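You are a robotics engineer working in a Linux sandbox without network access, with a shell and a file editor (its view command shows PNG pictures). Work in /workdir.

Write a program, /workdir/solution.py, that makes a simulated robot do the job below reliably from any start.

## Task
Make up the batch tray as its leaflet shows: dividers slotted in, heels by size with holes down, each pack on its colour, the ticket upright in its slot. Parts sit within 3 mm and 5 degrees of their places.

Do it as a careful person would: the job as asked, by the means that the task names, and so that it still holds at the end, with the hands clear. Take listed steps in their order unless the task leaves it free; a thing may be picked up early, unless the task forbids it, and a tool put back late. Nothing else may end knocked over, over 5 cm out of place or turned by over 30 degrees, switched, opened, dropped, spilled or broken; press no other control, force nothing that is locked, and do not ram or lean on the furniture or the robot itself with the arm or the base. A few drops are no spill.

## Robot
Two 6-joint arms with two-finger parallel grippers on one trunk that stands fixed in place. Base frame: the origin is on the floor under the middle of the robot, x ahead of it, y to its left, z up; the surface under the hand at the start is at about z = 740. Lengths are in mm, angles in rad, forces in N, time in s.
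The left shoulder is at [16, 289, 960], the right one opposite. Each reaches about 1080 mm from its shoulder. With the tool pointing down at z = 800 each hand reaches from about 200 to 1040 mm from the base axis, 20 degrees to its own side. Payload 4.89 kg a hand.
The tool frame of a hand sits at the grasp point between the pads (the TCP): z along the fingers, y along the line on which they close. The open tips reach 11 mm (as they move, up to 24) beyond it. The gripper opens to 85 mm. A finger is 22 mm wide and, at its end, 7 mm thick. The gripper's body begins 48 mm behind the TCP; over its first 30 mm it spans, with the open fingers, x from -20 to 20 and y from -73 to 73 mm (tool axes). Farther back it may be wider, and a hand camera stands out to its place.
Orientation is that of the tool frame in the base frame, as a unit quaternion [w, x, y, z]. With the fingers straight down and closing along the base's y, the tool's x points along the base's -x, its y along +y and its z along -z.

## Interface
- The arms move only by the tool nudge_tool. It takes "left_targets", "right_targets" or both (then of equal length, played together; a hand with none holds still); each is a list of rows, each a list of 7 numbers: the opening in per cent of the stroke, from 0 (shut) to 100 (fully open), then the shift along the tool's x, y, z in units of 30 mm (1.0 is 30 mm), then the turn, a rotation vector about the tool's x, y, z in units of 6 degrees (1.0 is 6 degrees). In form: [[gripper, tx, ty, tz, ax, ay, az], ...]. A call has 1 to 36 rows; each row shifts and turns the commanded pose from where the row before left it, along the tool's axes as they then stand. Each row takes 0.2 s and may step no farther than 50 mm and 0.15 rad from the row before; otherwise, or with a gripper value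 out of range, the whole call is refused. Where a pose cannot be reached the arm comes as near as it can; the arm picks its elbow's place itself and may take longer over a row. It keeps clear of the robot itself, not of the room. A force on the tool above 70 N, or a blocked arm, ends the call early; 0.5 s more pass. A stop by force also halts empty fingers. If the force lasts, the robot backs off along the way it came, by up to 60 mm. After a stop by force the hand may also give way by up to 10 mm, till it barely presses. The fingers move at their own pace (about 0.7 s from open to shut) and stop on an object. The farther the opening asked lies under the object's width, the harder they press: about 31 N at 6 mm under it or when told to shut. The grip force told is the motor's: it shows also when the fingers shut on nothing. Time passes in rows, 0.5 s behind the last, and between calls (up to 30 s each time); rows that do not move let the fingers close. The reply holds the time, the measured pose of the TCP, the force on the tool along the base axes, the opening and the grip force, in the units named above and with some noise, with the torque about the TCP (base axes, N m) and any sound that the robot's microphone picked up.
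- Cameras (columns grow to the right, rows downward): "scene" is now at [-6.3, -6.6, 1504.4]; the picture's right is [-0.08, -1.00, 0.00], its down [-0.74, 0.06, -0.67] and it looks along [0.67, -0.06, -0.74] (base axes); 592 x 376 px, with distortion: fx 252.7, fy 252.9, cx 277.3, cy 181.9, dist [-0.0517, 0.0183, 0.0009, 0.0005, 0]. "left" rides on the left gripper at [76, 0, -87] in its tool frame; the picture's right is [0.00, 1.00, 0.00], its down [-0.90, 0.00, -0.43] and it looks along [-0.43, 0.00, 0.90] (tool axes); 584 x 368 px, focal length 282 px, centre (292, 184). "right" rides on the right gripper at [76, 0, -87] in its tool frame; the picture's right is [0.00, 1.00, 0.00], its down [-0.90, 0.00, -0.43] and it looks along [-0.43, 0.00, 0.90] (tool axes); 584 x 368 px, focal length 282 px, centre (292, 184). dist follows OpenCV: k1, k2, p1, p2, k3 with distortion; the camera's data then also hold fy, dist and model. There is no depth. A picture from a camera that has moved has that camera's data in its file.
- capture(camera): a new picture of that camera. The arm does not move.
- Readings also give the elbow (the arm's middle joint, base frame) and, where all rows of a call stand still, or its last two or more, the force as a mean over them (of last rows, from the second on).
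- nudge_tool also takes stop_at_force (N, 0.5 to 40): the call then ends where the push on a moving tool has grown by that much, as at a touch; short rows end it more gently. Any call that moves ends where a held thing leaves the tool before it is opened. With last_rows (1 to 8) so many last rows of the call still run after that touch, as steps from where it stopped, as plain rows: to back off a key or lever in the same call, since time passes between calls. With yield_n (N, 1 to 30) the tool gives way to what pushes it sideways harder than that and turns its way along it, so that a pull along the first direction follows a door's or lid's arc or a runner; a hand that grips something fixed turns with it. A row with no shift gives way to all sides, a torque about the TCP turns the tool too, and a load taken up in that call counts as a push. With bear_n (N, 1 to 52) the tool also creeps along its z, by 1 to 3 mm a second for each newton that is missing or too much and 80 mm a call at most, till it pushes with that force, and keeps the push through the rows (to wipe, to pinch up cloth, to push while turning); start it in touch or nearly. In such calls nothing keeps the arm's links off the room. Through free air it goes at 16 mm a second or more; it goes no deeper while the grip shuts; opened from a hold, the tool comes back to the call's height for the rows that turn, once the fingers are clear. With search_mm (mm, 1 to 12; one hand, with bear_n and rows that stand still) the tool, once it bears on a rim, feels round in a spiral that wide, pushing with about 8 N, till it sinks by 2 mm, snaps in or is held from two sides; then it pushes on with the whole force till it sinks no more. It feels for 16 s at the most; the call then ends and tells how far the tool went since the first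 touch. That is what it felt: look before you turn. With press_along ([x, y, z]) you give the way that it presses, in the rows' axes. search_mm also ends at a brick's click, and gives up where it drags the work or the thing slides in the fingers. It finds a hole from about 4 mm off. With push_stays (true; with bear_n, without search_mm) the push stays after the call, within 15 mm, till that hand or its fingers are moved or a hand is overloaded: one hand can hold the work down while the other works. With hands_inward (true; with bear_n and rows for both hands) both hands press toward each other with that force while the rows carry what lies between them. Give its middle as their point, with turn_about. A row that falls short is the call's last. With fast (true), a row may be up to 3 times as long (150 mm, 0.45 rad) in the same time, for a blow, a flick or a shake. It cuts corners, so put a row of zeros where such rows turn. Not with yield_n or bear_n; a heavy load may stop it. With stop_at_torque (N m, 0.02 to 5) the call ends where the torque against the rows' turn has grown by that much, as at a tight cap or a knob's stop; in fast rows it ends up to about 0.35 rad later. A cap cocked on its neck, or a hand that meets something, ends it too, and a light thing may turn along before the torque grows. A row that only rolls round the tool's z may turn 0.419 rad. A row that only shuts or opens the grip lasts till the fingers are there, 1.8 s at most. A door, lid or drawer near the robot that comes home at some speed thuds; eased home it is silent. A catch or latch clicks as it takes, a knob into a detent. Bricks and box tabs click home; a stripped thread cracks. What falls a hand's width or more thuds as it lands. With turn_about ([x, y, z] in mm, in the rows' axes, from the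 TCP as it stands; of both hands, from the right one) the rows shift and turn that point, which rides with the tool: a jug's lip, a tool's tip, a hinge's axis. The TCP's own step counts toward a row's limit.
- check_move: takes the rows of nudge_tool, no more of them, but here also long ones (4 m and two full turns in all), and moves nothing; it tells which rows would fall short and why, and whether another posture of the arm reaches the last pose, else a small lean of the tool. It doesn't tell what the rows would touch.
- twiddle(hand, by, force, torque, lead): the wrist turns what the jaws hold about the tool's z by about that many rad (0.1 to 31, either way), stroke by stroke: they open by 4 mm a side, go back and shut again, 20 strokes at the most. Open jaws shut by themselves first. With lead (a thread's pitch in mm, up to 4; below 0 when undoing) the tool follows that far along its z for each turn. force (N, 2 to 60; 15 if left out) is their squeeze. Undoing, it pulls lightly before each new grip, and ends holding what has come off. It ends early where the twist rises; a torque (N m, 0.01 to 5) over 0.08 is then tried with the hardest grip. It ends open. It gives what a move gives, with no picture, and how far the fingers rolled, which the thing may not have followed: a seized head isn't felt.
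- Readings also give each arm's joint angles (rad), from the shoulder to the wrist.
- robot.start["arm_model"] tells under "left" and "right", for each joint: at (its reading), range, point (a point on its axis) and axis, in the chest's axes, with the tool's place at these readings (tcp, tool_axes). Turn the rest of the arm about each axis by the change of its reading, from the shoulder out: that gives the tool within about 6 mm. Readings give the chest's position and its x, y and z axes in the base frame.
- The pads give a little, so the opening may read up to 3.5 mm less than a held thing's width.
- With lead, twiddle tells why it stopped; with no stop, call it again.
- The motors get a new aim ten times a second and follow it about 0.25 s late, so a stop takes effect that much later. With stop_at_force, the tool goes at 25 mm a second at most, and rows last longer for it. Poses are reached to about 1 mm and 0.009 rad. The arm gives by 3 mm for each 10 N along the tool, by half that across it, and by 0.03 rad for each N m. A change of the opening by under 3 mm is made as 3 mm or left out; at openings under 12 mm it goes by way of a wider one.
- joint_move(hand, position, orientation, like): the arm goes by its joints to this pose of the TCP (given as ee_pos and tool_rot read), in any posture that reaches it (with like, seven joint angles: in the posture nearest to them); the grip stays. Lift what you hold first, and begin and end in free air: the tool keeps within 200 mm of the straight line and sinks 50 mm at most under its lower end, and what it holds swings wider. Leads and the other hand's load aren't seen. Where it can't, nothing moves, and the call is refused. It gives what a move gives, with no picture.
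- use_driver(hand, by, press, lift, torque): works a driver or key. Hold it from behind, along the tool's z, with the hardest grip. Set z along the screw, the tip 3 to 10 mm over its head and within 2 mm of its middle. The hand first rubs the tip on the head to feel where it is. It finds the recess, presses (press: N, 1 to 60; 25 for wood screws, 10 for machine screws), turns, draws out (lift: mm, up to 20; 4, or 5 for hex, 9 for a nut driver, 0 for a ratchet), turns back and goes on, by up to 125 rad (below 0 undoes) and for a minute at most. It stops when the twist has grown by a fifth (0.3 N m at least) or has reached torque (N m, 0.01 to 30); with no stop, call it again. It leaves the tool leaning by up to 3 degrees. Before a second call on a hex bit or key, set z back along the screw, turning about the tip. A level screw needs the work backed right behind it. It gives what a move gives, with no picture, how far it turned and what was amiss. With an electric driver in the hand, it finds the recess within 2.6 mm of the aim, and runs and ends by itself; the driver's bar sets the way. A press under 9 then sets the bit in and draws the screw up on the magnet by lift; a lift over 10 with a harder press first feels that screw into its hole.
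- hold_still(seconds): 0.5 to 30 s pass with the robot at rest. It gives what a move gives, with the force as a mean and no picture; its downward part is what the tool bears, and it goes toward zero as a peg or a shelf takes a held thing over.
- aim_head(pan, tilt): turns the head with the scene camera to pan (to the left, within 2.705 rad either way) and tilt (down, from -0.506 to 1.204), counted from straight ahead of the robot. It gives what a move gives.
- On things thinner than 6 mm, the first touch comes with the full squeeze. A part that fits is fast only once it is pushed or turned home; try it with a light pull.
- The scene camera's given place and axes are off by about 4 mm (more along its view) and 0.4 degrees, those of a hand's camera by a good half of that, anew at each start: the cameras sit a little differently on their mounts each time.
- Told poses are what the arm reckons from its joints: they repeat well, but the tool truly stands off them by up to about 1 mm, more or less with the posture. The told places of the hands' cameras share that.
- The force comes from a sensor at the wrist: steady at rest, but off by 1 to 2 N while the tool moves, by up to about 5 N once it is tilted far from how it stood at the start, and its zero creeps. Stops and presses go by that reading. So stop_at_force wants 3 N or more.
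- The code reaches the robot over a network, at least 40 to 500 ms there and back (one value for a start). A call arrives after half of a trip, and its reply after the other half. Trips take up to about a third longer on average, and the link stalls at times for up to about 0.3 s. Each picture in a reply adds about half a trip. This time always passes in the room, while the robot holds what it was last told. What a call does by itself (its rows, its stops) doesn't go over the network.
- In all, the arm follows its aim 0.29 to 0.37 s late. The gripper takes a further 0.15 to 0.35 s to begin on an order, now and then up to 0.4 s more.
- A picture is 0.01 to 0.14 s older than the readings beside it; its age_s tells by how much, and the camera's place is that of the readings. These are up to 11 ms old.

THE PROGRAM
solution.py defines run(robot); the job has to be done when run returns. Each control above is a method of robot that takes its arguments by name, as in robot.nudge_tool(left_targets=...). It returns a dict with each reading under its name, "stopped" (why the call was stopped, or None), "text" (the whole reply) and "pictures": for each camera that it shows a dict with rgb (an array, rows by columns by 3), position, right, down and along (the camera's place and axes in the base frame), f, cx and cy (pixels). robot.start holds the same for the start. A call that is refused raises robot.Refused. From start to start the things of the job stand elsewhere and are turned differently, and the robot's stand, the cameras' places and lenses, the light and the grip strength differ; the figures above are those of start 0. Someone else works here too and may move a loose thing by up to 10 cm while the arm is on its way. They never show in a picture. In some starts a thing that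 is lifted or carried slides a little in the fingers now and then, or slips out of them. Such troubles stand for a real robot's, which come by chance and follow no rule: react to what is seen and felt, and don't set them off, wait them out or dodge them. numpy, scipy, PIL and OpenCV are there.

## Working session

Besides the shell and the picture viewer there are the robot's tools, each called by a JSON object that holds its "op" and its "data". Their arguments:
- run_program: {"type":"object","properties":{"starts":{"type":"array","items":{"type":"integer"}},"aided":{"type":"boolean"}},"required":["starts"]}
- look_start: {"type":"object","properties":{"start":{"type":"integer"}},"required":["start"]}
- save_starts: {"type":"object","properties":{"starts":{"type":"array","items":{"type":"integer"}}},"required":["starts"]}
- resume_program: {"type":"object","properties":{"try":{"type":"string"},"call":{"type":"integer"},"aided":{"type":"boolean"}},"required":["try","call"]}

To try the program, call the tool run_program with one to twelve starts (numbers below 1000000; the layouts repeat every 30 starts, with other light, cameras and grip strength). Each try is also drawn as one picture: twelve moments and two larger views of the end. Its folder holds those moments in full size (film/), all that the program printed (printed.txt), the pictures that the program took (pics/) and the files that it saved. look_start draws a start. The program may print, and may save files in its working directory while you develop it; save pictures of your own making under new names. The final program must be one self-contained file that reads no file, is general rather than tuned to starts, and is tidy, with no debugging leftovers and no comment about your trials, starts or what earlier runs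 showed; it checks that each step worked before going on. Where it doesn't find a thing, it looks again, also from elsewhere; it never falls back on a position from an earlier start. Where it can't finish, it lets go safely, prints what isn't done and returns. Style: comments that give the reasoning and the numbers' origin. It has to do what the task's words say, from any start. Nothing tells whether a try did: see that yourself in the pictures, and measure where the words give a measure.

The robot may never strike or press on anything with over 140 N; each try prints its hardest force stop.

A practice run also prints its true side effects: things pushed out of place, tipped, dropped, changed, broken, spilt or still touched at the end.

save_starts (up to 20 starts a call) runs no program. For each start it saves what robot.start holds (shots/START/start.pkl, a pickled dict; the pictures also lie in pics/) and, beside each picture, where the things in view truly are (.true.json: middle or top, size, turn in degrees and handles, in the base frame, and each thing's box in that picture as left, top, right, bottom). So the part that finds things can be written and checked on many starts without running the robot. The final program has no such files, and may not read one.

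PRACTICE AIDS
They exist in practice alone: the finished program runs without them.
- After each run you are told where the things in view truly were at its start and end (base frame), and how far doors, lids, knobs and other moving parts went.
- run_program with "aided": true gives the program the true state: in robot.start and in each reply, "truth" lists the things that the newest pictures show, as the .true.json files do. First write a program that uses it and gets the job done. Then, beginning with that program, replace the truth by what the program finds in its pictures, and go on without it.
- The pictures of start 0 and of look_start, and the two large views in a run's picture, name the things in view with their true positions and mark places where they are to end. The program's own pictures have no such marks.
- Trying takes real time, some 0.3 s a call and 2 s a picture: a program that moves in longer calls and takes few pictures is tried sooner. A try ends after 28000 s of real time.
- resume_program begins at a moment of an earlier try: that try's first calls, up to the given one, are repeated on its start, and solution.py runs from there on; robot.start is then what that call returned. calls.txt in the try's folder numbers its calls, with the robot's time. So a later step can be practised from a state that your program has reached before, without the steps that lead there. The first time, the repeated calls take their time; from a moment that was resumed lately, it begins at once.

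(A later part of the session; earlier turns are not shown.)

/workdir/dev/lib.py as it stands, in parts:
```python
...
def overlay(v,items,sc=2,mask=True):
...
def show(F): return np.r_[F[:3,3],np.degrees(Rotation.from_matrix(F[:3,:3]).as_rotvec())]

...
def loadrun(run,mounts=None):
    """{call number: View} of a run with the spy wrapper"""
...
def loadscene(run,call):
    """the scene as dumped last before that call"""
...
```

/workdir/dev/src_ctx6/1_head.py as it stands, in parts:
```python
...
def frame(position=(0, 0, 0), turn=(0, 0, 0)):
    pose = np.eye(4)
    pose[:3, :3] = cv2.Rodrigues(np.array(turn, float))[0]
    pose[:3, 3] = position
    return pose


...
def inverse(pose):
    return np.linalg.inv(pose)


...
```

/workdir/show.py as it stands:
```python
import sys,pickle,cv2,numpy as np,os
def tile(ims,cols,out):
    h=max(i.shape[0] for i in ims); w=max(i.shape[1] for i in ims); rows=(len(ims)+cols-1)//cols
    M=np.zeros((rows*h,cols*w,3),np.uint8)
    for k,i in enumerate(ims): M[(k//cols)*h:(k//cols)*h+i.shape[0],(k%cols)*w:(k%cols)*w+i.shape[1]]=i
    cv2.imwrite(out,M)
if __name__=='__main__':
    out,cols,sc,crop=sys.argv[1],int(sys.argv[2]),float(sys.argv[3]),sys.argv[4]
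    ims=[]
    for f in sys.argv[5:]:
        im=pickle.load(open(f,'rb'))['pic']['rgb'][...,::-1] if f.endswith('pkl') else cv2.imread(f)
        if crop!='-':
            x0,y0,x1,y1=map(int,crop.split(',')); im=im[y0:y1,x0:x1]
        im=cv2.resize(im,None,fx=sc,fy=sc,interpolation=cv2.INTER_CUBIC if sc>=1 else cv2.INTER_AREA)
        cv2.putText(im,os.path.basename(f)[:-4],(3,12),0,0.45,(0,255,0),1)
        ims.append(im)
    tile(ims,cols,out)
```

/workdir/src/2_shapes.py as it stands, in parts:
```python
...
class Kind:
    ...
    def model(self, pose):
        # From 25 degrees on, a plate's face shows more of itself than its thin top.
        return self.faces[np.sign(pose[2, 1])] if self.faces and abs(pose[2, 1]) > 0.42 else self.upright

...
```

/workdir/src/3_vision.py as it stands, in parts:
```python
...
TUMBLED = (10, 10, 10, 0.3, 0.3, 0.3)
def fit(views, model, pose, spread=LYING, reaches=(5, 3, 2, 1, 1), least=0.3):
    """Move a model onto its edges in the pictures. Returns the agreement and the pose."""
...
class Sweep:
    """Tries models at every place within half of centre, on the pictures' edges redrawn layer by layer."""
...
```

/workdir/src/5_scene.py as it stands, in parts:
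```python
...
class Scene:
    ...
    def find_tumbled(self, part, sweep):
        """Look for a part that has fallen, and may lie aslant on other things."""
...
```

{"op": "run_program", "data": {"starts": [125,131,129], "aided": true}}

```text
start 125: the program ran to its end; ended at 1060 s after 438 calls; force stops 0; side effects: none; picture: runs/022_start125/film.png
truly, at the start (base frame, mm): wooden batch tray middle [648.0, 52.0, 754.0], turned -89.0 degrees; small bare heel middle [544.0, -431.0, 748.0], turned 3.0 degrees; small bare heel middle [835.0, 435.0, 748.0], turned 142.0 degrees; banded pack of grey covers middle [642.0, -288.0, 751.0], turned -84.0 degrees; medium bare heel middle [519.0, 447.0, 749.0], turned 50.0 degrees; medium bare heel middle [640.0, -406.0, 749.0], turned 42.0 degrees; banded pack of white covers middle [771.0, -182.0, 751.0], turned 169.0 degrees; large bare heel middle [757.0, -351.0, 751.0], turned -59.0 degrees; large bare heel middle [659.0, 437.0, 751.0], turned -134.0 degrees; banded pack of red covers middle [877.0, -355.0, 751.0], turned -82.0 degrees; long divider middle [678.0, 350.0, 757.0], turned 5.0 degrees; short divider middle [684.0, 290.0, 757.0], turned 5.0 degrees; long divider middle [681.0, 320.0, 757.0], turned 5.0 degrees; short divider middle [687.0, 260.0, 757.0], turned 5.0 degrees; yellow batch ticket middle [846.0, 163.0, 775.0], turned -94.0 degrees; divider rack middle [682.0, 305.0, 747.0], turned -85.0 degrees
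truly, at the end (base frame, mm): wooden batch tray middle [647.0, 52.0, 754.0], turned -89.0 degrees; small bare heel middle [562.0, 89.0, 754.0], turned -89.0 degrees; small bare heel middle [560.0, 169.0, 754.0], turned -88.0 degrees; banded pack of grey covers middle [562.0, -32.0, 757.0], turned -88.0 degrees; medium bare heel middle [638.0, 171.0, 756.0], turned -90.0 degrees; medium bare heel middle [639.0, 91.0, 756.0], turned -87.0 degrees; banded pack of white covers middle [641.0, -31.0, 757.0], turned -89.0 degrees; large bare heel middle [717.0, 92.0, 757.0], turned -87.0 degrees; large bare heel middle [715.0, 174.0, 757.0], turned -90.0 degrees; banded pack of red covers middle [720.0, -29.0, 757.0], turned -90.0 degrees; long divider middle [679.0, 53.0, 757.0], turned -89.0 degrees; short divider middle [638.0, 130.0, 757.0], turned 1.0 degrees; long divider middle [601.0, 51.0, 757.0], turned -89.0 degrees; short divider middle [640.0, 48.0, 757.0], turned 2.0 degrees; yellow batch ticket middle [836.0, -13.0, 745.0], turned -113.0 degrees; star nut middle [513.0, -650.0, 749.0], turned -90.0 degrees
Trying again, as the part has left the fingers.
Stopped, as the ticket would not go into its place. Not done: ticket.

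start 131: the program ran to its end; ended at 792 s after 367 calls; force stops 0; side effects: none; picture: runs/022_start131/film.png
truly, at the start (base frame, mm): wooden batch tray middle [644.0, 65.0, 754.0], turned -90.0 degrees; small bare heel middle [518.0, -321.0, 748.0], turned -115.0 degrees; small bare heel middle [807.0, 414.0, 748.0], turned 22.0 degrees; banded pack of grey covers middle [553.0, -193.0, 751.0], turned 38.0 degrees; medium bare heel middle [573.0, 463.0, 749.0], turned 12.0 degrees; medium bare heel middle [524.0, -418.0, 749.0], turned -53.0 degrees; banded pack of white covers middle [870.0, -255.0, 751.0], turned 103.0 degrees; large bare heel middle [807.0, -398.0, 751.0], turned 40.0 degrees; large bare heel middle [666.0, 448.0, 751.0], turned 40.0 degrees; banded pack of red covers middle [713.0, -210.0, 751.0], turned -77.0 degrees; long divider middle [655.0, 350.0, 757.0], turned 0.0 degrees; short divider middle [655.0, 290.0, 757.0], turned 0.0 degrees; long divider middle [655.0, 320.0, 757.0], turned 0.0 degrees; short divider middle [655.0, 260.0, 757.0], turned 0.0 degrees; yellow batch ticket middle [826.0, 112.0, 775.0], turned -74.0 degrees; feed plate middle [610.0, -510.0, 761.0], turned 0.0 degrees
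truly, at the end (base frame, mm): wooden batch tray middle [643.0, 66.0, 754.0], turned -90.0 degrees; small bare heel middle [558.0, 104.0, 754.0], turned -90.0 degrees; small bare heel middle [556.0, 185.0, 754.0], turned -89.0 degrees; banded pack of grey covers middle [557.0, -16.0, 757.0], turned -89.0 degrees; medium bare heel middle [634.0, 185.0, 756.0], turned -90.0 degrees; medium bare heel middle [636.0, 105.0, 756.0], turned -90.0 degrees; banded pack of white covers middle [637.0, -15.0, 757.0], turned -90.0 degrees; large bare heel middle [713.0, 105.0, 757.0], turned -87.0 degrees; large bare heel middle [713.0, 187.0, 757.0], turned -90.0 degrees; banded pack of red covers middle [715.0, -15.0, 757.0], turned -90.0 degrees; long divider middle [674.0, 67.0, 757.0], turned -90.0 degrees; short divider middle [635.0, 145.0, 757.0], turned 0.0 degrees; long divider middle [597.0, 66.0, 757.0], turned -90.0 degrees; short divider middle [636.0, 63.0, 757.0], turned 0.0 degrees; yellow batch ticket middle [533.0, -198.0, 741.0], turned -88.0 degrees; star nut middle [513.0, -650.0, 749.0], turned -90.0 degrees
Trying again, as the part has left the fingers.
Trying again, as the part has left the fingers.
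Trying again, as the fallen ticket is not where it should be.
Trying again, as the fallen ticket is not where it should be.
Stopped, as the ticket was not found. Not done: ticket.

start 129: the program ran to its end; ended at 721 s after 247 calls; force stops 0; side effects: none; picture: runs/022_start129/film.png
truly, at the start (base frame, mm): wooden batch tray middle [757.0, 40.0, 754.0], turned -90.0 degrees; small bare heel middle [665.0, -380.0, 748.0], turned -4.0 degrees; small bare heel middle [905.0, 466.0, 748.0], turned -172.0 degrees; banded pack of grey covers middle [582.0, 93.0, 751.0], turned -88.0 degrees; medium bare heel middle [663.0, 529.0, 749.0], turned 180.0 degrees; medium bare heel middle [856.0, -337.0, 749.0], turned 87.0 degrees; banded pack of white covers middle [988.0, -287.0, 751.0], turned -166.0 degrees; large bare heel middle [783.0, -339.0, 751.0], turned 101.0 degrees; large bare heel middle [670.0, 354.0, 751.0], turned -6.0 degrees; banded pack of red covers middle [786.0, -214.0, 751.0], turned 7.0 degrees; long divider middle [880.0, 353.0, 757.0], turned -6.0 degrees; short divider middle [874.0, 294.0, 757.0], turned -6.0 degrees; long divider middle [877.0, 324.0, 757.0], turned -6.0 degrees; short divider middle [871.0, 264.0, 757.0], turned -6.0 degrees; yellow batch ticket middle [954.0, 37.0, 775.0], turned -92.0 degrees; divider rack middle [876.0, 309.0, 747.0], turned -96.0 degrees
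truly, at the end (base frame, mm): wooden batch tray middle [754.0, 39.0, 754.0], turned -90.0 degrees; small bare heel middle [665.0, -380.0, 748.0], turned -4.0 degrees; small bare heel middle [905.0, 466.0, 748.0], turned -172.0 degrees; banded pack of grey covers middle [582.0, 93.0, 751.0], turned -88.0 degrees; medium bare heel middle [663.0, 529.0, 749.0], turned 180.0 degrees; medium bare heel middle [856.0, -337.0, 749.0], turned 87.0 degrees; banded pack of white covers middle [988.0, -287.0, 751.0], turned -166.0 degrees; large bare heel middle [783.0, -339.0, 751.0], turned 101.0 degrees; large bare heel middle [670.0, 354.0, 751.0], turned -6.0 degrees; banded pack of red covers middle [786.0, -214.0, 751.0], turned 7.0 degrees; long divider middle [786.0, 40.0, 757.0], turned 90.0 degrees; short divider middle [816.0, 212.0, 751.0], turned -2.0 degrees; long divider middle [708.0, 39.0, 757.0], turned -90.0 degrees; short divider middle [871.0, 265.0, 757.0], turned -6.0 degrees; yellow batch ticket middle [954.0, 37.0, 775.0], turned -92.0 degrees; star nut middle [613.0, -650.0, 749.0], turned -90.0 degrees
Trying again, as the part has left the fingers.
The long divider did not go in and is put aside.
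The short divider did not go in and is put aside.
The short divider did not go in and is put aside.
The short divider did not go in and is put aside.
Trying again, as the part has left the fingers.
Trying again, as there is no way to take the short divider.
Trying again, as there is no way to take the short divider.
Trying again, as there is no way to take the short divider.
Trying again, as there is no way to take the short divider.
Trying again, as there is no way to take the short divider.
Trying again, as there is no way to take the short divider.
Trying again, as there is no way to take the short divider.
Trying again, as there is no way to take the short divider.
Stopped, as the short divider would not go into its place. Not done: short divider, short divider, large heel, large heel, medium heel, medium heel, small heel, small heel, red pack, white pack, grey pack, ticket.
```

```bash
cd /workdir && cut -c1-230 runs/022_start129/log.txt | grep -v 'picture' | head -120
```

```text
tray [749.3   40.51 740.     0.     0.   -89.95] {'left': array([ 1.52,  2.13,  2.46,  0.  , -0.  , -0.  ]), 'right': array([ 1.73, -2.3 ,  1.21,  0.  ,  0.  , -0.  ])} [0.96 0.97 0.97 0.94 0.95 0.94]
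rack 0.9065274684323681 [874.29 309.3  746.     0.     0.    -5.63]
  large heel 0.99 [ 783.01 -338.71  101.35]
  medium heel 0.99 [ 661.2   529.8  -179.82]
  small heel 0.99 [ 664.82 -380.64   -4.22]
  large heel 0.98 [669.01 353.93  -5.48]
  medium heel 0.97 [ 856.27 -337.04   87.42]
  small heel 0.96 [ 903.59  466.31 -171.84]
  red pack 0.96 [ 785.77 -214.15    6.69]
  white pack 0.95 [ 988.6  -287.04 -165.42]
  grey pack 0.89 [581.19  93.11 -88.07]
  ticket 0.84 [953.71  38.35 -92.23]
edge 550.0 0.0 0.9334230536680955 [550.43   0.   740.     0.     0.     0.12]
long divider t=41.2 at [878.7  354.08 746.     0.     0.    -5.63] off [-313.46   90.67    0.      0.      0.     84.32]
  plan Plan left price 5.5 grasp 0.0 to [-0. 39.  6.  0.]
  look 0.76 [1.15 0.06 0.06] TRUE-est [ 0.2 -1.   0. ] yaw -0.4 tilt 0
  grip 4.0 of 4.0 opening 22 [0.7, -0.1, 0.8]
  carry lifts [ 0  0 90 90 90 90  0  0  0  0  0  0  0  0  0]
  #30 t=80.3 stopped: stopped in row 6 (left hand): the held thing left the tool; the commanded pose is now the measured one []
TROUBLE the part has left the fingers
  upright long divider 0.61 [827.51 269.06 746.     0.     0.    -5.35]
  tumbled 0.8 [856.63 318.41 770.57  16.19 117.23 120.83]
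  found TRUE-est [-13.1  -0.8  -0.6] yaw 179.4 tilt 90
long divider t=91.4 at [856.63 318.41 770.57  16.19 117.23 120.83] off [-277.81   68.57   24.57   59.93  -79.21  -81.28]
  plan Relay left price 20.3 grasp 1.1 to [  32.59 -169.33  182.22   84.88]
  look 0.81 [-0.96  1.1   0.19] TRUE-est [-12.1  -1.9  -0.6] yaw 179.5 tilt 90
  grip 22.0 of 22.0 opening 39 [0.2, -0.2, 0.5]
  carry lifts [0 0 0 0 0 0 0 0 0 0 0 0 0 0 0 0 0 0 0 0 0 0 0 0 0 0 0 0 0 0 0 0 0 0 0 0]
  relay False [ 0.19  0.99  0.17 -0.21  0.06  0.29]
  carry lifts [0 0 0 0 0 0 0 0 0 0 0 0 0 0 0 0 6 6 6 6 5 4 2]
  held TRUE-est [-10.   -0.1  -3.7] yaw 179.8 tilt 178
  tray 0.97 [0.09 0.72 0.04]
  end in 1.6 [0.3, 0.7, 2.0]
  at wall False 2.2 [-0.3, 0.2, 0.3]
  #58 t=167.6 stopped: stopped in row 11 (right hand): the force on the tool changed by as much as was asked; the commanded pose now lies on the row's line, as far along as the tool got []
  level True [-0.3, -0.5, 0.9] [0.16, -0.04, 0.02]
  #59 t=168.9 stopped: stopped in row 3 (right hand): the force on the tool changed by as much as was asked; the commanded pose now lies on the row's line, as far along as the tool got []
  seated 15.3 [-0.1, -0.2, 1.0]
  carry lifts [3 3 3 2 2 1 1 1 1 0 0 0 0 0 0 0]
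  #63 t=181.0 stopped: stopped in row 22 (right hand): the force on the tool changed by as much as was asked; the commanded pose now lies on the row's line, as far along as the tool got []
  seated 1.2 [0.2, -0.3, 1.4]
  upright long divider 0.37 [ 701.73 -124.11  746.      0.      0.      0.17]
  tumbled 0.74 [ 740.15 -179.77  739.22   -0.05   -0.03   -0.03]
  found TRUE-est [-0.1 -0.2  0.8] yaw -180.0 tilt 180
long divider t=196.8 at [ 740.15 -179.77  739.22   -0.05   -0.03   -0.03] off [220.18 -49.19  -6.78  -0.02  -0.06  89.89]
  plan Plan right price 5.7 grasp 0.0 to [ 0. 39.  6. -0.]
  look 0.72 [-0.8  -0.08 -0.  ] TRUE-est [ 0.6 -0.2  0.8] yaw -180.0 tilt 180
  grip 4.0 of 4.0 opening 22 [-0.2, -0.4, 0.3]
  carry lifts [0 0 0 0 0 0 0 0 0 0 0 0 0 0 0 0]
  held TRUE-est [ 1.2 -0.5  1.1] yaw 179.8 tilt 180
  tray 0.98 [-0.2  -0.19  0.02]
  end in 0.4 [0.1, -0.1, -0.3]
  #83 t=237.5 stopped: stopped in row 8 (right hand): the force on the tool changed by as much as was asked; the commanded pose now lies on the row's line, as far along as the tool got []
  at wall True 1.3 [0.1, -0.2, -0.3]
  level False [0.1, -0.4, -0.1] [0.06, -0.02, 0.01]
  #85 t=243.7 stopped: stopped in row 13 (right hand): the force on the tool changed by as much as was asked; the commanded pose now lies on the row's line, as far along as the tool got []
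  seated -1.2 [0.0, -0.5, 0.9]
  look 0.7 [-0.    0.13 -0.09] TRUE-est [1.7 0.  0. ] yaw 180.0 tilt 180
  tray 0.95 [ 1.27  0.03 -0.07]
  DONE long divider [-0.    0.11 -0.02]
long divider t=249.0 at [875.76 324.23 746.     0.     0.    -5.63] off [-284.79  165.11    0.      0.      0.     84.33]
  plan Plan left price 5.2 grasp 0.0 to [  0. -39.   6.  -0.]
  look 0.72 [0.23 0.36 0.34] TRUE-est [ 1.  -0.5  0. ] yaw 0.3 tilt 0
  grip 4.0 of 4.0 opening 22 [0.2, -0.2, 1.3]
  carry lifts [ 0 90 90 90  0  0  0  0  0  0  0  0  0  0  0]
  held TRUE-est [ 1.3 -0.1  0.3] yaw 0.0 tilt 0
  tray 0.97 [-0.3  -0.85 -0.01]
  end in 0.7 [-0.3, 0.1, 0.9]
  #101 t=282.8 stopped: stopped in row 8 (left hand): the force on the tool changed by as much as was asked; the commanded pose now lies on the row's line, as far along as the tool got []
  at wall True 0.7 [-0.5, -0.5, 0.4]
  level False [0.1, -0.1, 0.5] [0.04, 0.0, 0.0]
  #103 t=288.4 stopped: stopped in row 10 (left hand): the force on the tool changed by as much as was asked; the commanded pose now lies on the row's line, as far along as the tool got []
  seated -0.6 [0.0, 0.1, 1.2]
  look 0.84 [-0.   -0.    0.01] TRUE-est [0.6 1.  0. ] yaw -0.0 tilt 0
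  tray 0.95 [ 0.22  0.03 -0.02]
  DONE long divider [ 0.   -0.04  0.03]
short divider t=293.5 at [872.82 294.37 746.     0.     0.    -5.63] off [123.82 176.93   0.     0.     0.    -5.64]
  plan Plan left price 4.7 grasp 0.0 to [-78.   0.   6.  90.]
  look 0.99 [0.8  0.35 0.24] TRUE-est [ 0.4 -0.6  0. ] yaw 0.4 tilt 0
  grip 4.0 of 4.0 opening 22 [-0.3, 0.5, 0.6]
  carry lifts [0 0 0 0 0 0 0 0]
  held TRUE-est [ 0.1 -0.2  0.5] yaw 0.2 tilt 0
  tray 0.96 [-0.45  0.22 -0.03]
  end in 0.6 [0.2, 0.6, 0.9]
  at wall False 2.2 [2.9, 0.4, 1.5]
  #119 t=321.3 stopped: stopped in row 11 (left hand): the force on the tool changed by as much as was asked; the commanded pose now lies on the row's line, as far along as the tool got []
  level True [-0.2, 0.1, 1.3] [0.03, -0.04, -0.01]
  #120 t=322.6 stopped: stopped in row 3 (left hand): the force on the tool changed by as much as was asked; the commanded pose now lies on the row's line, as far along as the tool got []
  seated 9.2 [0.0, -0.1, 1.0]
  carry lifts [1 1 0 0 0 0 0 0]
  #124 t=332.6 stopped: stopped in row 19 (left hand): the force on the tool changed by as much as was asked; the commanded pose now lies on the row's line, as far along as the tool got []
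  seated -0.4 [-0.3, 0.4, 0.9]
  upright short divider 0.95 [872.21 295.08 746.     0.     0.    -5.31]
  found TRUE-est [ 0.9 -1.   0. ] yaw 0.3 tilt 0
short divider t=348.2 at [872.21 295.08 746.     0.     0.    -5.31] off [122.86 177.24   0.     0.     0.    -5.3 ]
  plan Plan left price 4.7 grasp 0.0 to [-78.   0.   6.  90.]
  look 0.98 [ 0.47 -0.11 -0.08] TRUE-est [ 0.4 -0.9  0. ] yaw 0.4 tilt 0
  grip 4.0 of 4.0 opening 22 [-0.1, 0.5, 0.8]
  carry lifts [0 0 0 0 0 0 0 0]
  held TRUE-est [ 1.  -1.3 -0.1] yaw 0.3 tilt 0
  tray 0.97 [ 0.38 -1.8   0.25]
  end in 0.3 [0.3, 0.3, 1.2]
  at wall False 2.2 [3.1, 0.7, 1.5]
  #145 t=376.6 stopped: stopped in row 11 (left hand): the force on the tool changed by as much as was asked; the commanded pose now lies on the row's line, as far along as the tool got []
  level True [0.1, 0.6, 0.6] [-0.04, 0.02, -0.02]
  #146 t=377.9 stopped: stopped in row 3 (left hand): the force on the tool changed by as much as was asked; the commanded pose now lies on the row's line, as far along as the tool got []
  seated 9.6 [-0.2, 0.1, 1.3]
  carry lifts [1 1 0 0 0 0 0 0]
  #150 t=388.3 stopped: stopped in row 20 (left hand): the force on the tool changed by as much as was asked; the commanded pose now lies on the row's line, as far along as the tool got []
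  seated -0.3 [-0.2, 0.4, 3.3]
  upright short divider 0.92 [872.74 295.18 746.     0.     0.    -5.36]
  found TRUE-est [ 1.4 -1.1  0. ] yaw -0.6 tilt 0
short divider t=403.8 at [872.74 295.18 746.     0.     0.    -5.36] off [126.28 177.18   0.     0.     0.    -5.59]
  plan Plan left price 4.7 grasp 0.0 to [-78.  -0.   6.  90.]
  look 0.99 [ 0.36  0.08 -0.14] TRUE-est [ 1.  -1.1  0. ] yaw -0.5 tilt 0
  grip 4.0 of 4.0 opening 22 [0.3, 0.9, 0.3]
  carry lifts [0 0 0 0 0 0 0 0]
  held TRUE-est [ 0.6 -0.7  0.3] yaw -0.1 tilt 0
  tray 0.97 [-0.65 -0.89  0.18]
  end in 0.6 [0.0, 0.9, 0.9]
```

View /workdir/runs/022_start129/film.png

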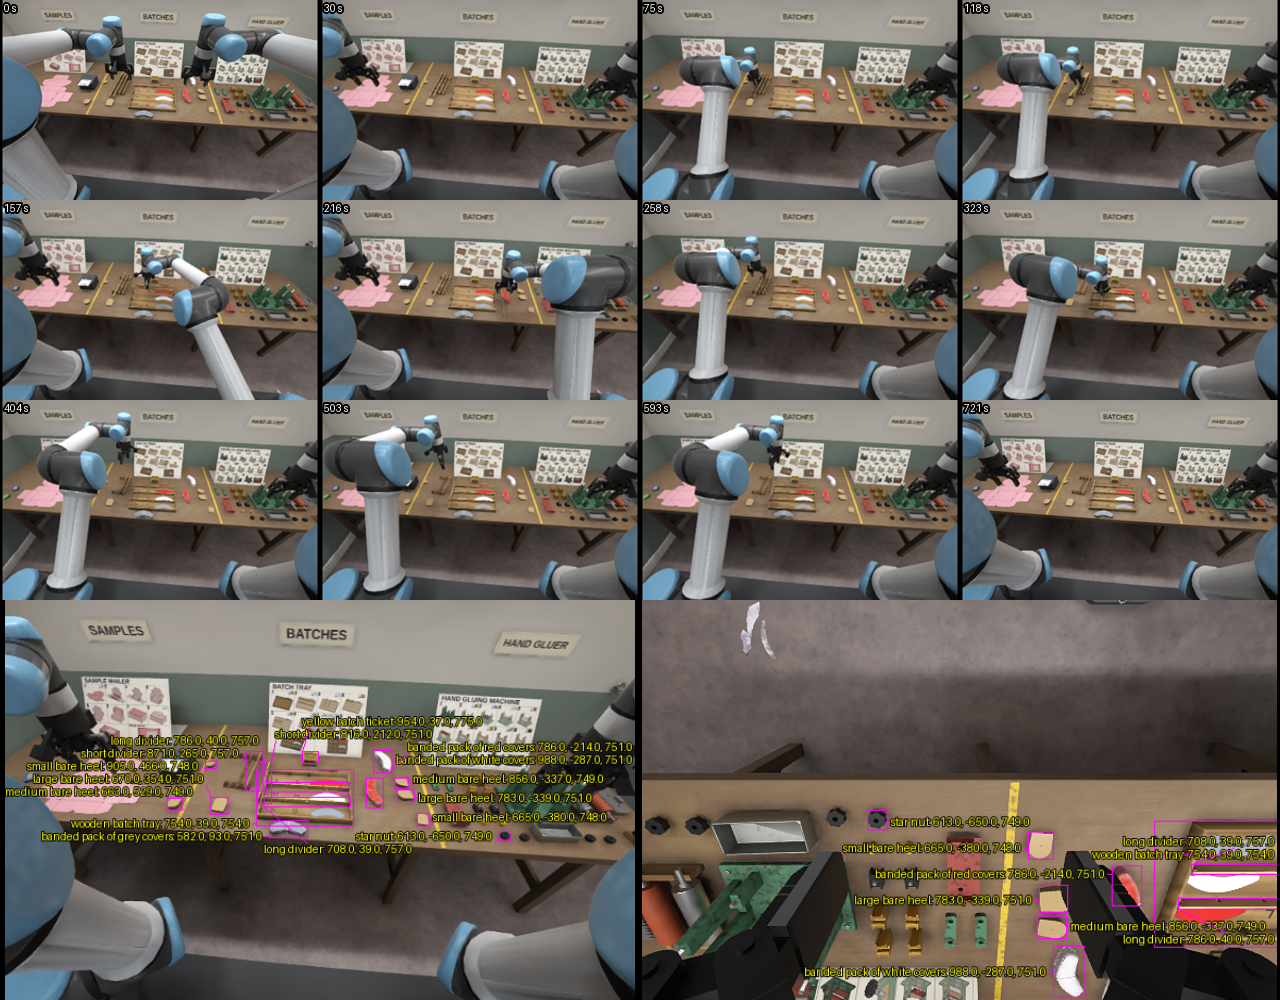

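```bash
cd /workdir && cut -c1-150 runs/022_start129/log.txt | grep -v 'picture' | sed -n 128,150p; echo ------; awk '/^ticket/{f=1} f' runs/022_start125/log.txt | grep -v picture | sed 's/stopped: stopped in/STOP/; s/the force on the tool changed.*/touch/' | cut -c1-190 | head -48
```

```text
  #176 t=442.4 stopped: stopped in row 19 (left hand): the force on the tool changed by as much as was asked; the commanded pose now lies on the row's
  seated -0.4 [-0.1, 0.4, 2.1]
  upright short divider 0.93 [872.17 295.44 746.     0.     0.   174.54]
  found TRUE-est [-1.9  0.3  0. ] yaw 179.5 tilt 0
short divider t=458.0 at [872.17 295.44 746.     0.     0.   174.54] off [127.39 176.41   0.     0.     0.   174.13]
  plan Plan left price 4.7 grasp 0.0 to [-78.  -0.   6. -90.]
  look 0.98 [-0.33  0.18 -0.05] TRUE-est [-1.5  0.1  0. ] yaw 179.5 tilt 0
  grip 4.0 of 4.0 opening 22 [-0.2, 0.8, 0.8]
  carry lifts [0 0 0 0 0 0 0 0]
  #192 t=474.0 stopped: stopped in row 8 (left hand): the held thing left the tool; the commanded pose is now the measured one []
TROUBLE the part has left the fingers
  upright short divider 0.72 [706.71  82.71 746.     0.     0.    90.43]
  tumbled 0.94 [814.83 213.45 741.72   2.28   0.15  -1.47]
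  found TRUE-est [ 1.2 -1.1 -1.7] yaw -0.5 tilt 0
short divider t=484.8 at [814.83 213.45 741.72   2.28   0.15  -1.47] off [69.47 94.83 -4.28  2.29  0.14 -1.87]
TROUBLE there is no way to take the short divider
  upright short divider 0.77 [706.8   82.69 746.     0.     0.    90.37]
  tumbled 0.95 [815.01 211.61 741.12  -2.7    0.21  -1.45]
  found TRUE-est [ 1.  -0.1 -1.1] yaw -0.5 tilt 0
short divider t=510.7 at [815.01 211.61 741.12  -2.7    0.21  -1.45] off [69.64 92.98 -4.88 -2.7   0.22 -1.86]
TROUBLE there is no way to take the short divider
  upright short divider 0.8 [706.68  82.55 746.     0.     0.    90.39]
  tumbled 0.95 [815.08 211.8  741.25  -2.3    0.21  -1.47]
------
ticket t=540.6 at [846.28 163.68 747.99  -0.    -0.   -94.03] off [-188.55   77.71   -4.01    0.      0.     -5.44]
  plan Plan left price 30.0 grasp 24.0 to [ 82. 132.  12.  -0.]
  look 0.92 [ 0.   -0.34 -0.1 ] TRUE-est [ 0.7  0.1 -0.5] yaw 0.1 tilt 0
  grip 1.6 of 2.0 opening 56 [-0.5, -0.2, -0.1]
  carry lifts [0 0 0 0 0 0 0]
  EMULATED DROP at row 2
TROUBLE the part has left the fingers
  upright ticket 0.43 [759.26  95.13 748.01  -0.    -0.   -90.8 ]
  tumbled 0.97 [827.11 126.92 750.93  82.37 -69.16 -58.42]
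  found TRUE-est [ 0.6 -0.7  0.7] yaw -0.2 tilt 99
ticket t=572.2 at [827.11 126.92 750.93  82.37 -69.16 -58.42] off [-152.28   57.63   -1.07  100.48    7.51    4.85]
  rescue at [ 462.07 -179.99  740.      0.      0.    -89.93] right 3.016907636529506 [ -0.     0.    63.32   0.   180.     0.  ]
  leg left 2.5 [800.6  122.73 744.84   9.53  -6.79 -80.64] -> [810.33  67.58 744.84   9.53  -6.79 -80.64]
  look 0.99 [ 0.26 -0.26  0.02] TRUE unseen
  #255 t=590.5 STOP row 11 (left hand): touch
  slide: left 3.4 [ 0.8   0.21  6.41  0.19 -0.12  0.44] [-1.5, 3.1, 3.9]
  upright ticket 0.52 [771.71 -27.72 752.16  -0.    -0.   -90.73]
  tumbled 0.9 [827.93 123.1  750.89  80.85 -70.18 -58.09]
  found TRUE-est [ 1.1 -0.9  0.5] yaw -0.4 tilt 99
ticket t=614.5 at [827.93 123.1  750.89  80.85 -70.18 -58.09] off [-148.44   58.35   -1.11  100.24    5.83    5.4 ]
  rescue at [ 462.07 -179.99  740.      0.      0.    -89.93] right 3.016907636529506 [ -0.     0.    63.32   0.   180.     0.  ]
  leg left 2.5 [801.35 119.14 744.97   8.28  -7.67 -81.35] -> [811.07  63.99 744.97   8.28  -7.67 -81.35]
  look 1.0 [-0.03 -0.45 -0.1 ] TRUE unseen
  #272 t=633.0 STOP row 11 (left hand): touch
  slide: left 3.8 [-1.76  2.26  6.61 -0.42 -0.18 -0.03] [-1.2, 2.4, 3.5]
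  upright ticket 0.55 [693.68 141.76 748.23   0.     0.   -87.85]
  tumbled 0.93 [828.92 118.76 750.27  80.79 -69.54 -60.28]
  found TRUE-est [ 0.3 -0.7  0.2] yaw -0.6 tilt 99
ticket t=656.7 at [828.92 118.76 750.27  80.79 -69.54 -60.28] off [-144.08   59.24   -1.73   99.29    6.2     3.55]
  rescue at [ 462.07 -179.99  740.      0.      0.    -89.93] right 3.016907636529506 [ -0.     0.    63.32   0.   180.     0.  ]
  leg left 7.0 [802.18 115.3  744.76   8.59  -5.86 -82.3 ] -> [821.33  62.68 744.76   8.59  -5.86 -82.3 ]
  look 0.96 [-0.13 -0.36  0.25] TRUE unseen
  #289 t=675.2 STOP row 11 (left hand): touch
  slide: left 1.9 [-0.73 -0.05 -0.61  0.14  0.   -0.26] [-2.1, 1.9, 2.7]
  upright ticket 0.49 [773.47 -28.48 752.28  -0.    -0.   -90.54]
  tumbled 0.96 [849.6   65.78 750.44  75.68 -77.32 -66.47]
  found TRUE-est [ 0.8 -0.9  0.6] yaw -0.1 tilt 98
ticket t=699.6 at [849.6   65.78 750.44  75.68 -77.32 -66.47] off [-90.6   78.61  -1.56  99.36  -2.29  -3.08]
  rescue at [ 462.07 -179.99  740.      0.      0.    -89.93] right 3.016907636529506 [ -0.     0.    63.32   0.   180.     0.  ]
  leg left 7.1 [822.65  66.73 744.97   7.88  -6.92 -91.71] -> [832.37  11.58 744.97   7.88  -6.92 -91.71]
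  look 1.0 [ 0.05 -0.58  0.05] TRUE unseen
  #306 t=718.4 STOP row 12 (left hand): touch
  slide: left 1.9 [-0.36  0.41 -0.11 -0.14  0.41 -0.04] [-1.6, 2.2, 3.0]
  upright ticket 0.4 [773.39 -28.14 751.94   0.     0.   -86.91]
  tumbled 0.9 [859.77  12.99 750.06  71.45 -84.17 -76.84]
  found TRUE-est [ 0.4 -1.   0.4] yaw -0.2 tilt 97
ticket t=741.7 at [859.77  12.99 750.06  71.45 -84.17 -76.84] off [-37.58  87.46  -1.94  98.3   -9.26 -13.98]
  rescue at [ 462.07 -179.99  740.      0.      0.    -89.93] right 3.016907636529506 [ -0.     0.    63.32   0.   180.     0.  ]
```

```bash
cd /workdir && awk '/^ticket/{f=1} f' runs/022_start131/log.txt | sed 's/stopped: stopped in/STOP/; s/the force on the tool changed.*/touch/' | cut -c1-190 | awk '/picture/{printf "%s ",$1; next} {print}' | head -70
```

```text
ticket t=507.5 at [825.89 112.03 747.97   0.     0.   -74.92] off [-126.09   58.72   -4.03    0.      0.     14.64]
  plan Plan left price 23.6 grasp 17.6 to [ 82. 132.  12.  -0.]
#241   look 0.9 [ 0.   -0.37  0.97] TRUE-est [ 0.1  0.5 -0.5] yaw -0.0 tilt 0
  grip 1.5 of 2.0 opening 30 [-0.4, -1.6, 0.6]
  carry lifts [0 0 0 0 0]
  EMULATED DROP at row 0
TROUBLE the part has left the fingers
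#248 #250 #252   upright ticket 0.92 [825.74 110.39 747.88   0.     0.   -73.53]
  found TRUE-est [ 0.5  0.1 -0.4] yaw -0.5 tilt 0
ticket t=543.0 at [825.74 110.39 747.88   0.     0.   -73.53] off [-124.45   58.55   -4.12    0.      0.     16.03]
  plan Plan left price 23.6 grasp 17.6 to [ 82. 132.  12.  -0.]
#254   look 0.94 [-0.   -0.29 -0.02] TRUE-est [ 0.5  0.4 -0.4] yaw -0.5 tilt 0
  grip 1.5 of 2.0 opening 30 [-0.4, -1.2, 0.3]
  carry lifts [0 0 0 0 0]
#260   held TRUE-est [ -1.3   3.9 -16.2] yaw 1.2 tilt 9
  tray 0.98 [ 0.47  0.31 -0.01]
  end in 0.8 [0.1, -1.2, 0.3]
  #263 t=568.9 STOP row 18 (left hand): the held thing left the tool; the commanded pose is now the measured one []
TROUBLE the part has left the fingers
#265 #267 #269   upright ticket 0.51 [758.12  -7.07 748.23   0.     0.   -89.92]
  tumbled 0.81 [832.86 -26.69 739.05  67.53 -67.38 -69.64]
  found TRUE-est [0.  0.8 1.4] yaw 0.4 tilt 90
ticket t=583.0 at [832.86 -26.69 739.05  67.53 -67.38 -69.64] off [ 12.18  64.33 -12.95  87.69  -0.24   0.42]
  rescue at [ 462.65 -179.98  740.      0.      0.    -89.92] right 3.005552815646938 [ -0.     0.    63.32   0.   180.     0.  ]
  leg right 4.9 [805.35 -26.95 740.     0.     0.   -89.45] -> [849.05 -79.04 740.     0.     0.   -89.45]
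#273   look 0.96 [-0.26 -0.87  0.2 ] TRUE unseen
  #276 t=600.5 STOP row 11 (right hand): touch
  slide: left 3.5 [ 0.22  0.25  0.38 -0.08 -0.15 -0.05] [-1.0, 1.5, 3.8]
#281   look 0.64 [-9.48 -1.48 -0.41] TRUE unseen
  leg right 5.0 [847.48 -69.57 740.     0.     0.   -89.86] -> [ 693.21 -253.43  740.      0.      0.    -89.86]
#283   look 0.63 [-0.32 -0.36  0.55] TRUE unseen
  #286 t=615.7 STOP row 10 (right hand): touch
  slide: left 3.6 [ 1.75 -1.23  0.29 -0.16 -0.31  0.03] [-0.2, 0.4, 2.9]
#291   look 0.18 [ 3.9  -0.85  5.31] TRUE unseen
TROUBLE the fallen ticket is not where it should be
#293 #295 #297   upright ticket 0.34 [ 679.42 -242.91  747.86   -0.     -0.    -90.18]
  tumbled 0.95 [ 736.87 -229.49  742.31   70.14  -70.04  -70.15]
  found TRUE-est [-0.1 -0.9 -0.6] yaw -0.2 tilt 90
ticket t=640.3 at [ 736.87 -229.49  742.31   70.14  -70.04  -70.15] off [214.25 -33.18  -9.69  90.79  -0.28  -1.66]
  rescue at [ 462.65 -179.98  740.      0.      0.    -89.92] right 3.005552815646938 [ -0.     0.    63.32   0.   180.     0.  ]
  leg right 2.0 [ 709.39 -229.08  740.     -0.     -0.    -90.8 ] -> [ 520.3  -195.74  740.     -0.     -0.    -90.8 ]
#301   look 1.0 [ 0.16  0.68 -0.05] TRUE unseen
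  #304 t=656.6 STOP row 11 (right hand): touch
  slide: left 3.7 [ 0.92 -1.32  0.21 -0.23 -0.23  0.05] [-0.7, -0.8, 3.5]
#309   look 0.43 [2.43 0.1  2.45] TRUE unseen
TROUBLE the fallen ticket is not where it should be
#311 #313 #315   upright ticket 0.0 None
  tumbled 0.0 None
#318 #319 #321 #322 #324 #325   upright ticket 0.54 [ 534.32 -220.84  747.88   -0.     -0.   -133.93]
  tumbled 0.0 None
#328 #330 #332   upright ticket 0.23 [767.94 -14.73 752.07  -0.    -0.   -93.22]
  tumbled 0.31 [ 519.81 -160.42  770.27   58.41  -36.67   51.34]
#335 #336 #338 #339 #341 #342   upright ticket 0.47 [ 624.45   83.12  747.61   -0.     -0.   -179.61]
  tumbled 0.0 None
#345 #347 #349   upright ticket 0.17 [769.71 -13.19 752.02  -0.    -0.   -91.22]
  tumbled 0.0 None
#352 #353 #355 #356 #358 #359   upright ticket 0.67 [657.36  72.7  747.7    0.     0.   -89.56]
  tumbled 0.49 [ 752.92 -459.68  799.13  152.3     1.75    1.68]
#362 #364 #366   upright ticket 0.11 [770.48 -15.5  752.12  -0.    -0.   -93.24]
  tumbled 0.0 None
FAILED the ticket was not found
END 791.5
```

```bash
cd /workdir && cat dev/pic.py | head -20; grep -n 'picture' runs/022_start125/log.txt | tail -44 | awk '{printf "%s ",$2}'; python3 dev/pic.py v/a.png 1 022_start125:252 022_start125:286 022_start125:303 022_start125:320 022_start131:309 022_start131:313
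```

```text
exec(open('/workdir/dev/lib.py').read())
# usage: pic.py out scale run:call run:call ...
out,sc=sys.argv[1],float(sys.argv[2]); ims=[]; cache={}
for a in sys.argv[3:]:
    r,k=a.split(':'); r=glob.glob(f'/workdir/runs/{r}')[0]
    V=cache.setdefault(r,None) or loadrun(r); cache[r]=V
    v=V[int(k)] if int(k)>0 else list(V.values())[int(k)]
    im=cv2.resize(np.ascontiguousarray(v.rgb[...,::-1]),None,fx=sc,fy=sc,interpolation=cv2.INTER_CUBIC)
    cv2.putText(im,a+' '+v.hand,(3,14),0,.5,(0,255,0),1); ims.append(im)
n=2 if len(ims)<=4 else 3
n=min(n,len(ims))
while len(ims)%n: ims.append(ims[0]*0)
cv2.imwrite(out,np.vstack([np.hstack(ims[i:i+n]) for i in range(0,len(ims),n)]))
#252 #261 #263 #265 #269 #278 #280 #282 #286 #295 #297 #299 #303 #312 #314 #316 #320 #330 #332 #334 #338 #348 #350 #352 #356 #365 #367 #369 #373 #382 #384 #386 #390 #399 #401 #403 #407 #416 #418 #420 #424 #433 #435 #437 
```

View /workdir/v/a.png

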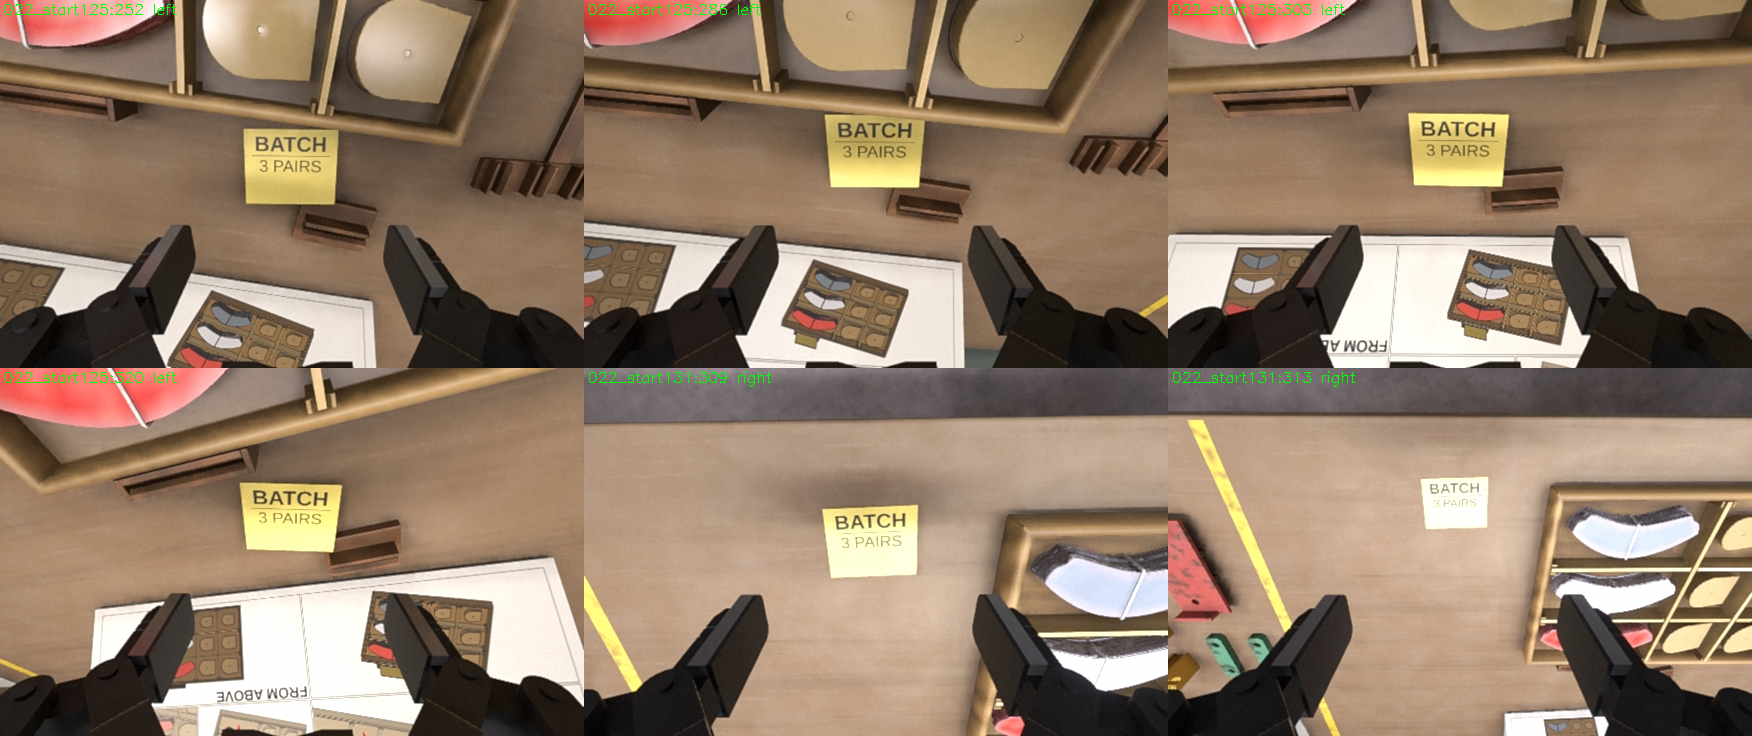

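```bash
cd /workdir && cat > t25.py <<'E'
exec(open('dev/lib.py').read())
r='runs/022_start129'; sc,part,mounts=loadscene(r,31); V=loadrun(r,mounts); print(list(V)[:30])
views=[V[k] for k in V if 30<k<39][:3]
print([ (t['name'],t['centre'],t['yaw'],t['tilt']) for t in views[0].truth if 'long' in t['name']])
sw=Sweep(views,part.near[:2],130,part.kind.half_length+45); t0=time.time()
s,p=sc.find_tumbled(part,sw); print(s,show(p),time.time()-t0)
k=part.kind; best=[]
for i,turn in enumerate([(0,0,0),(np.pi,0,0),(0,np.pi,0),(0,0,np.pi)]):
    row=[]
    for x in range(-24,25,4):
        q=p@k.middle@frame((x,0,0),turn)@inverse(k.middle)
        row.append(fit(views,k.model(q),q,spread=TUMBLED,reaches=(3,2,1,1)))
    print(i,np.array([a for a,_ in row])); best.append(max(row,key=lambda a:a[0]))
b=max(best,key=lambda a:a[0])[1]
hv=[V[k] for k in V if k>38][0]
cv2.imwrite('v/a.png',np.vstack([np.hstack([overlay(v,[(k.model(q),q)],sc=1.6) for v in (views[0],hv)]) for q in (p,b)]))
E
python3 t25.py
```

```text
[2, 3, 5, 6, 8, 9, 12, 14, 16, 19, 21, 23, 25, 32, 34, 36, 38, 54, 68, 70, 72, 74, 80, 89, 92, 98, 107, 109, 115, 129]
[('long divider', [872.0, 325.0, 770.0], -16.0, 90), ('long divider', [877.0, 324.0, 757.0], -5.0, 0)]
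0.8007637198396804 [856.63 318.41 770.57  16.19 117.23 120.83] 14.410796880722046
0 [0.79 0.8  0.81 0.87 0.83 0.81 0.8  0.79 0.78 0.77 0.77 0.75 0.74]
1 [0.79 0.84 0.81 0.86 0.84 0.8  0.8  0.79 0.78 0.77 0.77 0.75 0.74]
2 [0.79 0.8  0.81 0.95 0.95 0.81 0.8  0.79 0.78 0.77 0.77 0.75 0.75]
3 [0.79 0.79 0.8  0.87 0.83 0.81 0.8  0.79 0.78 0.77 0.77 0.76 0.74]
```

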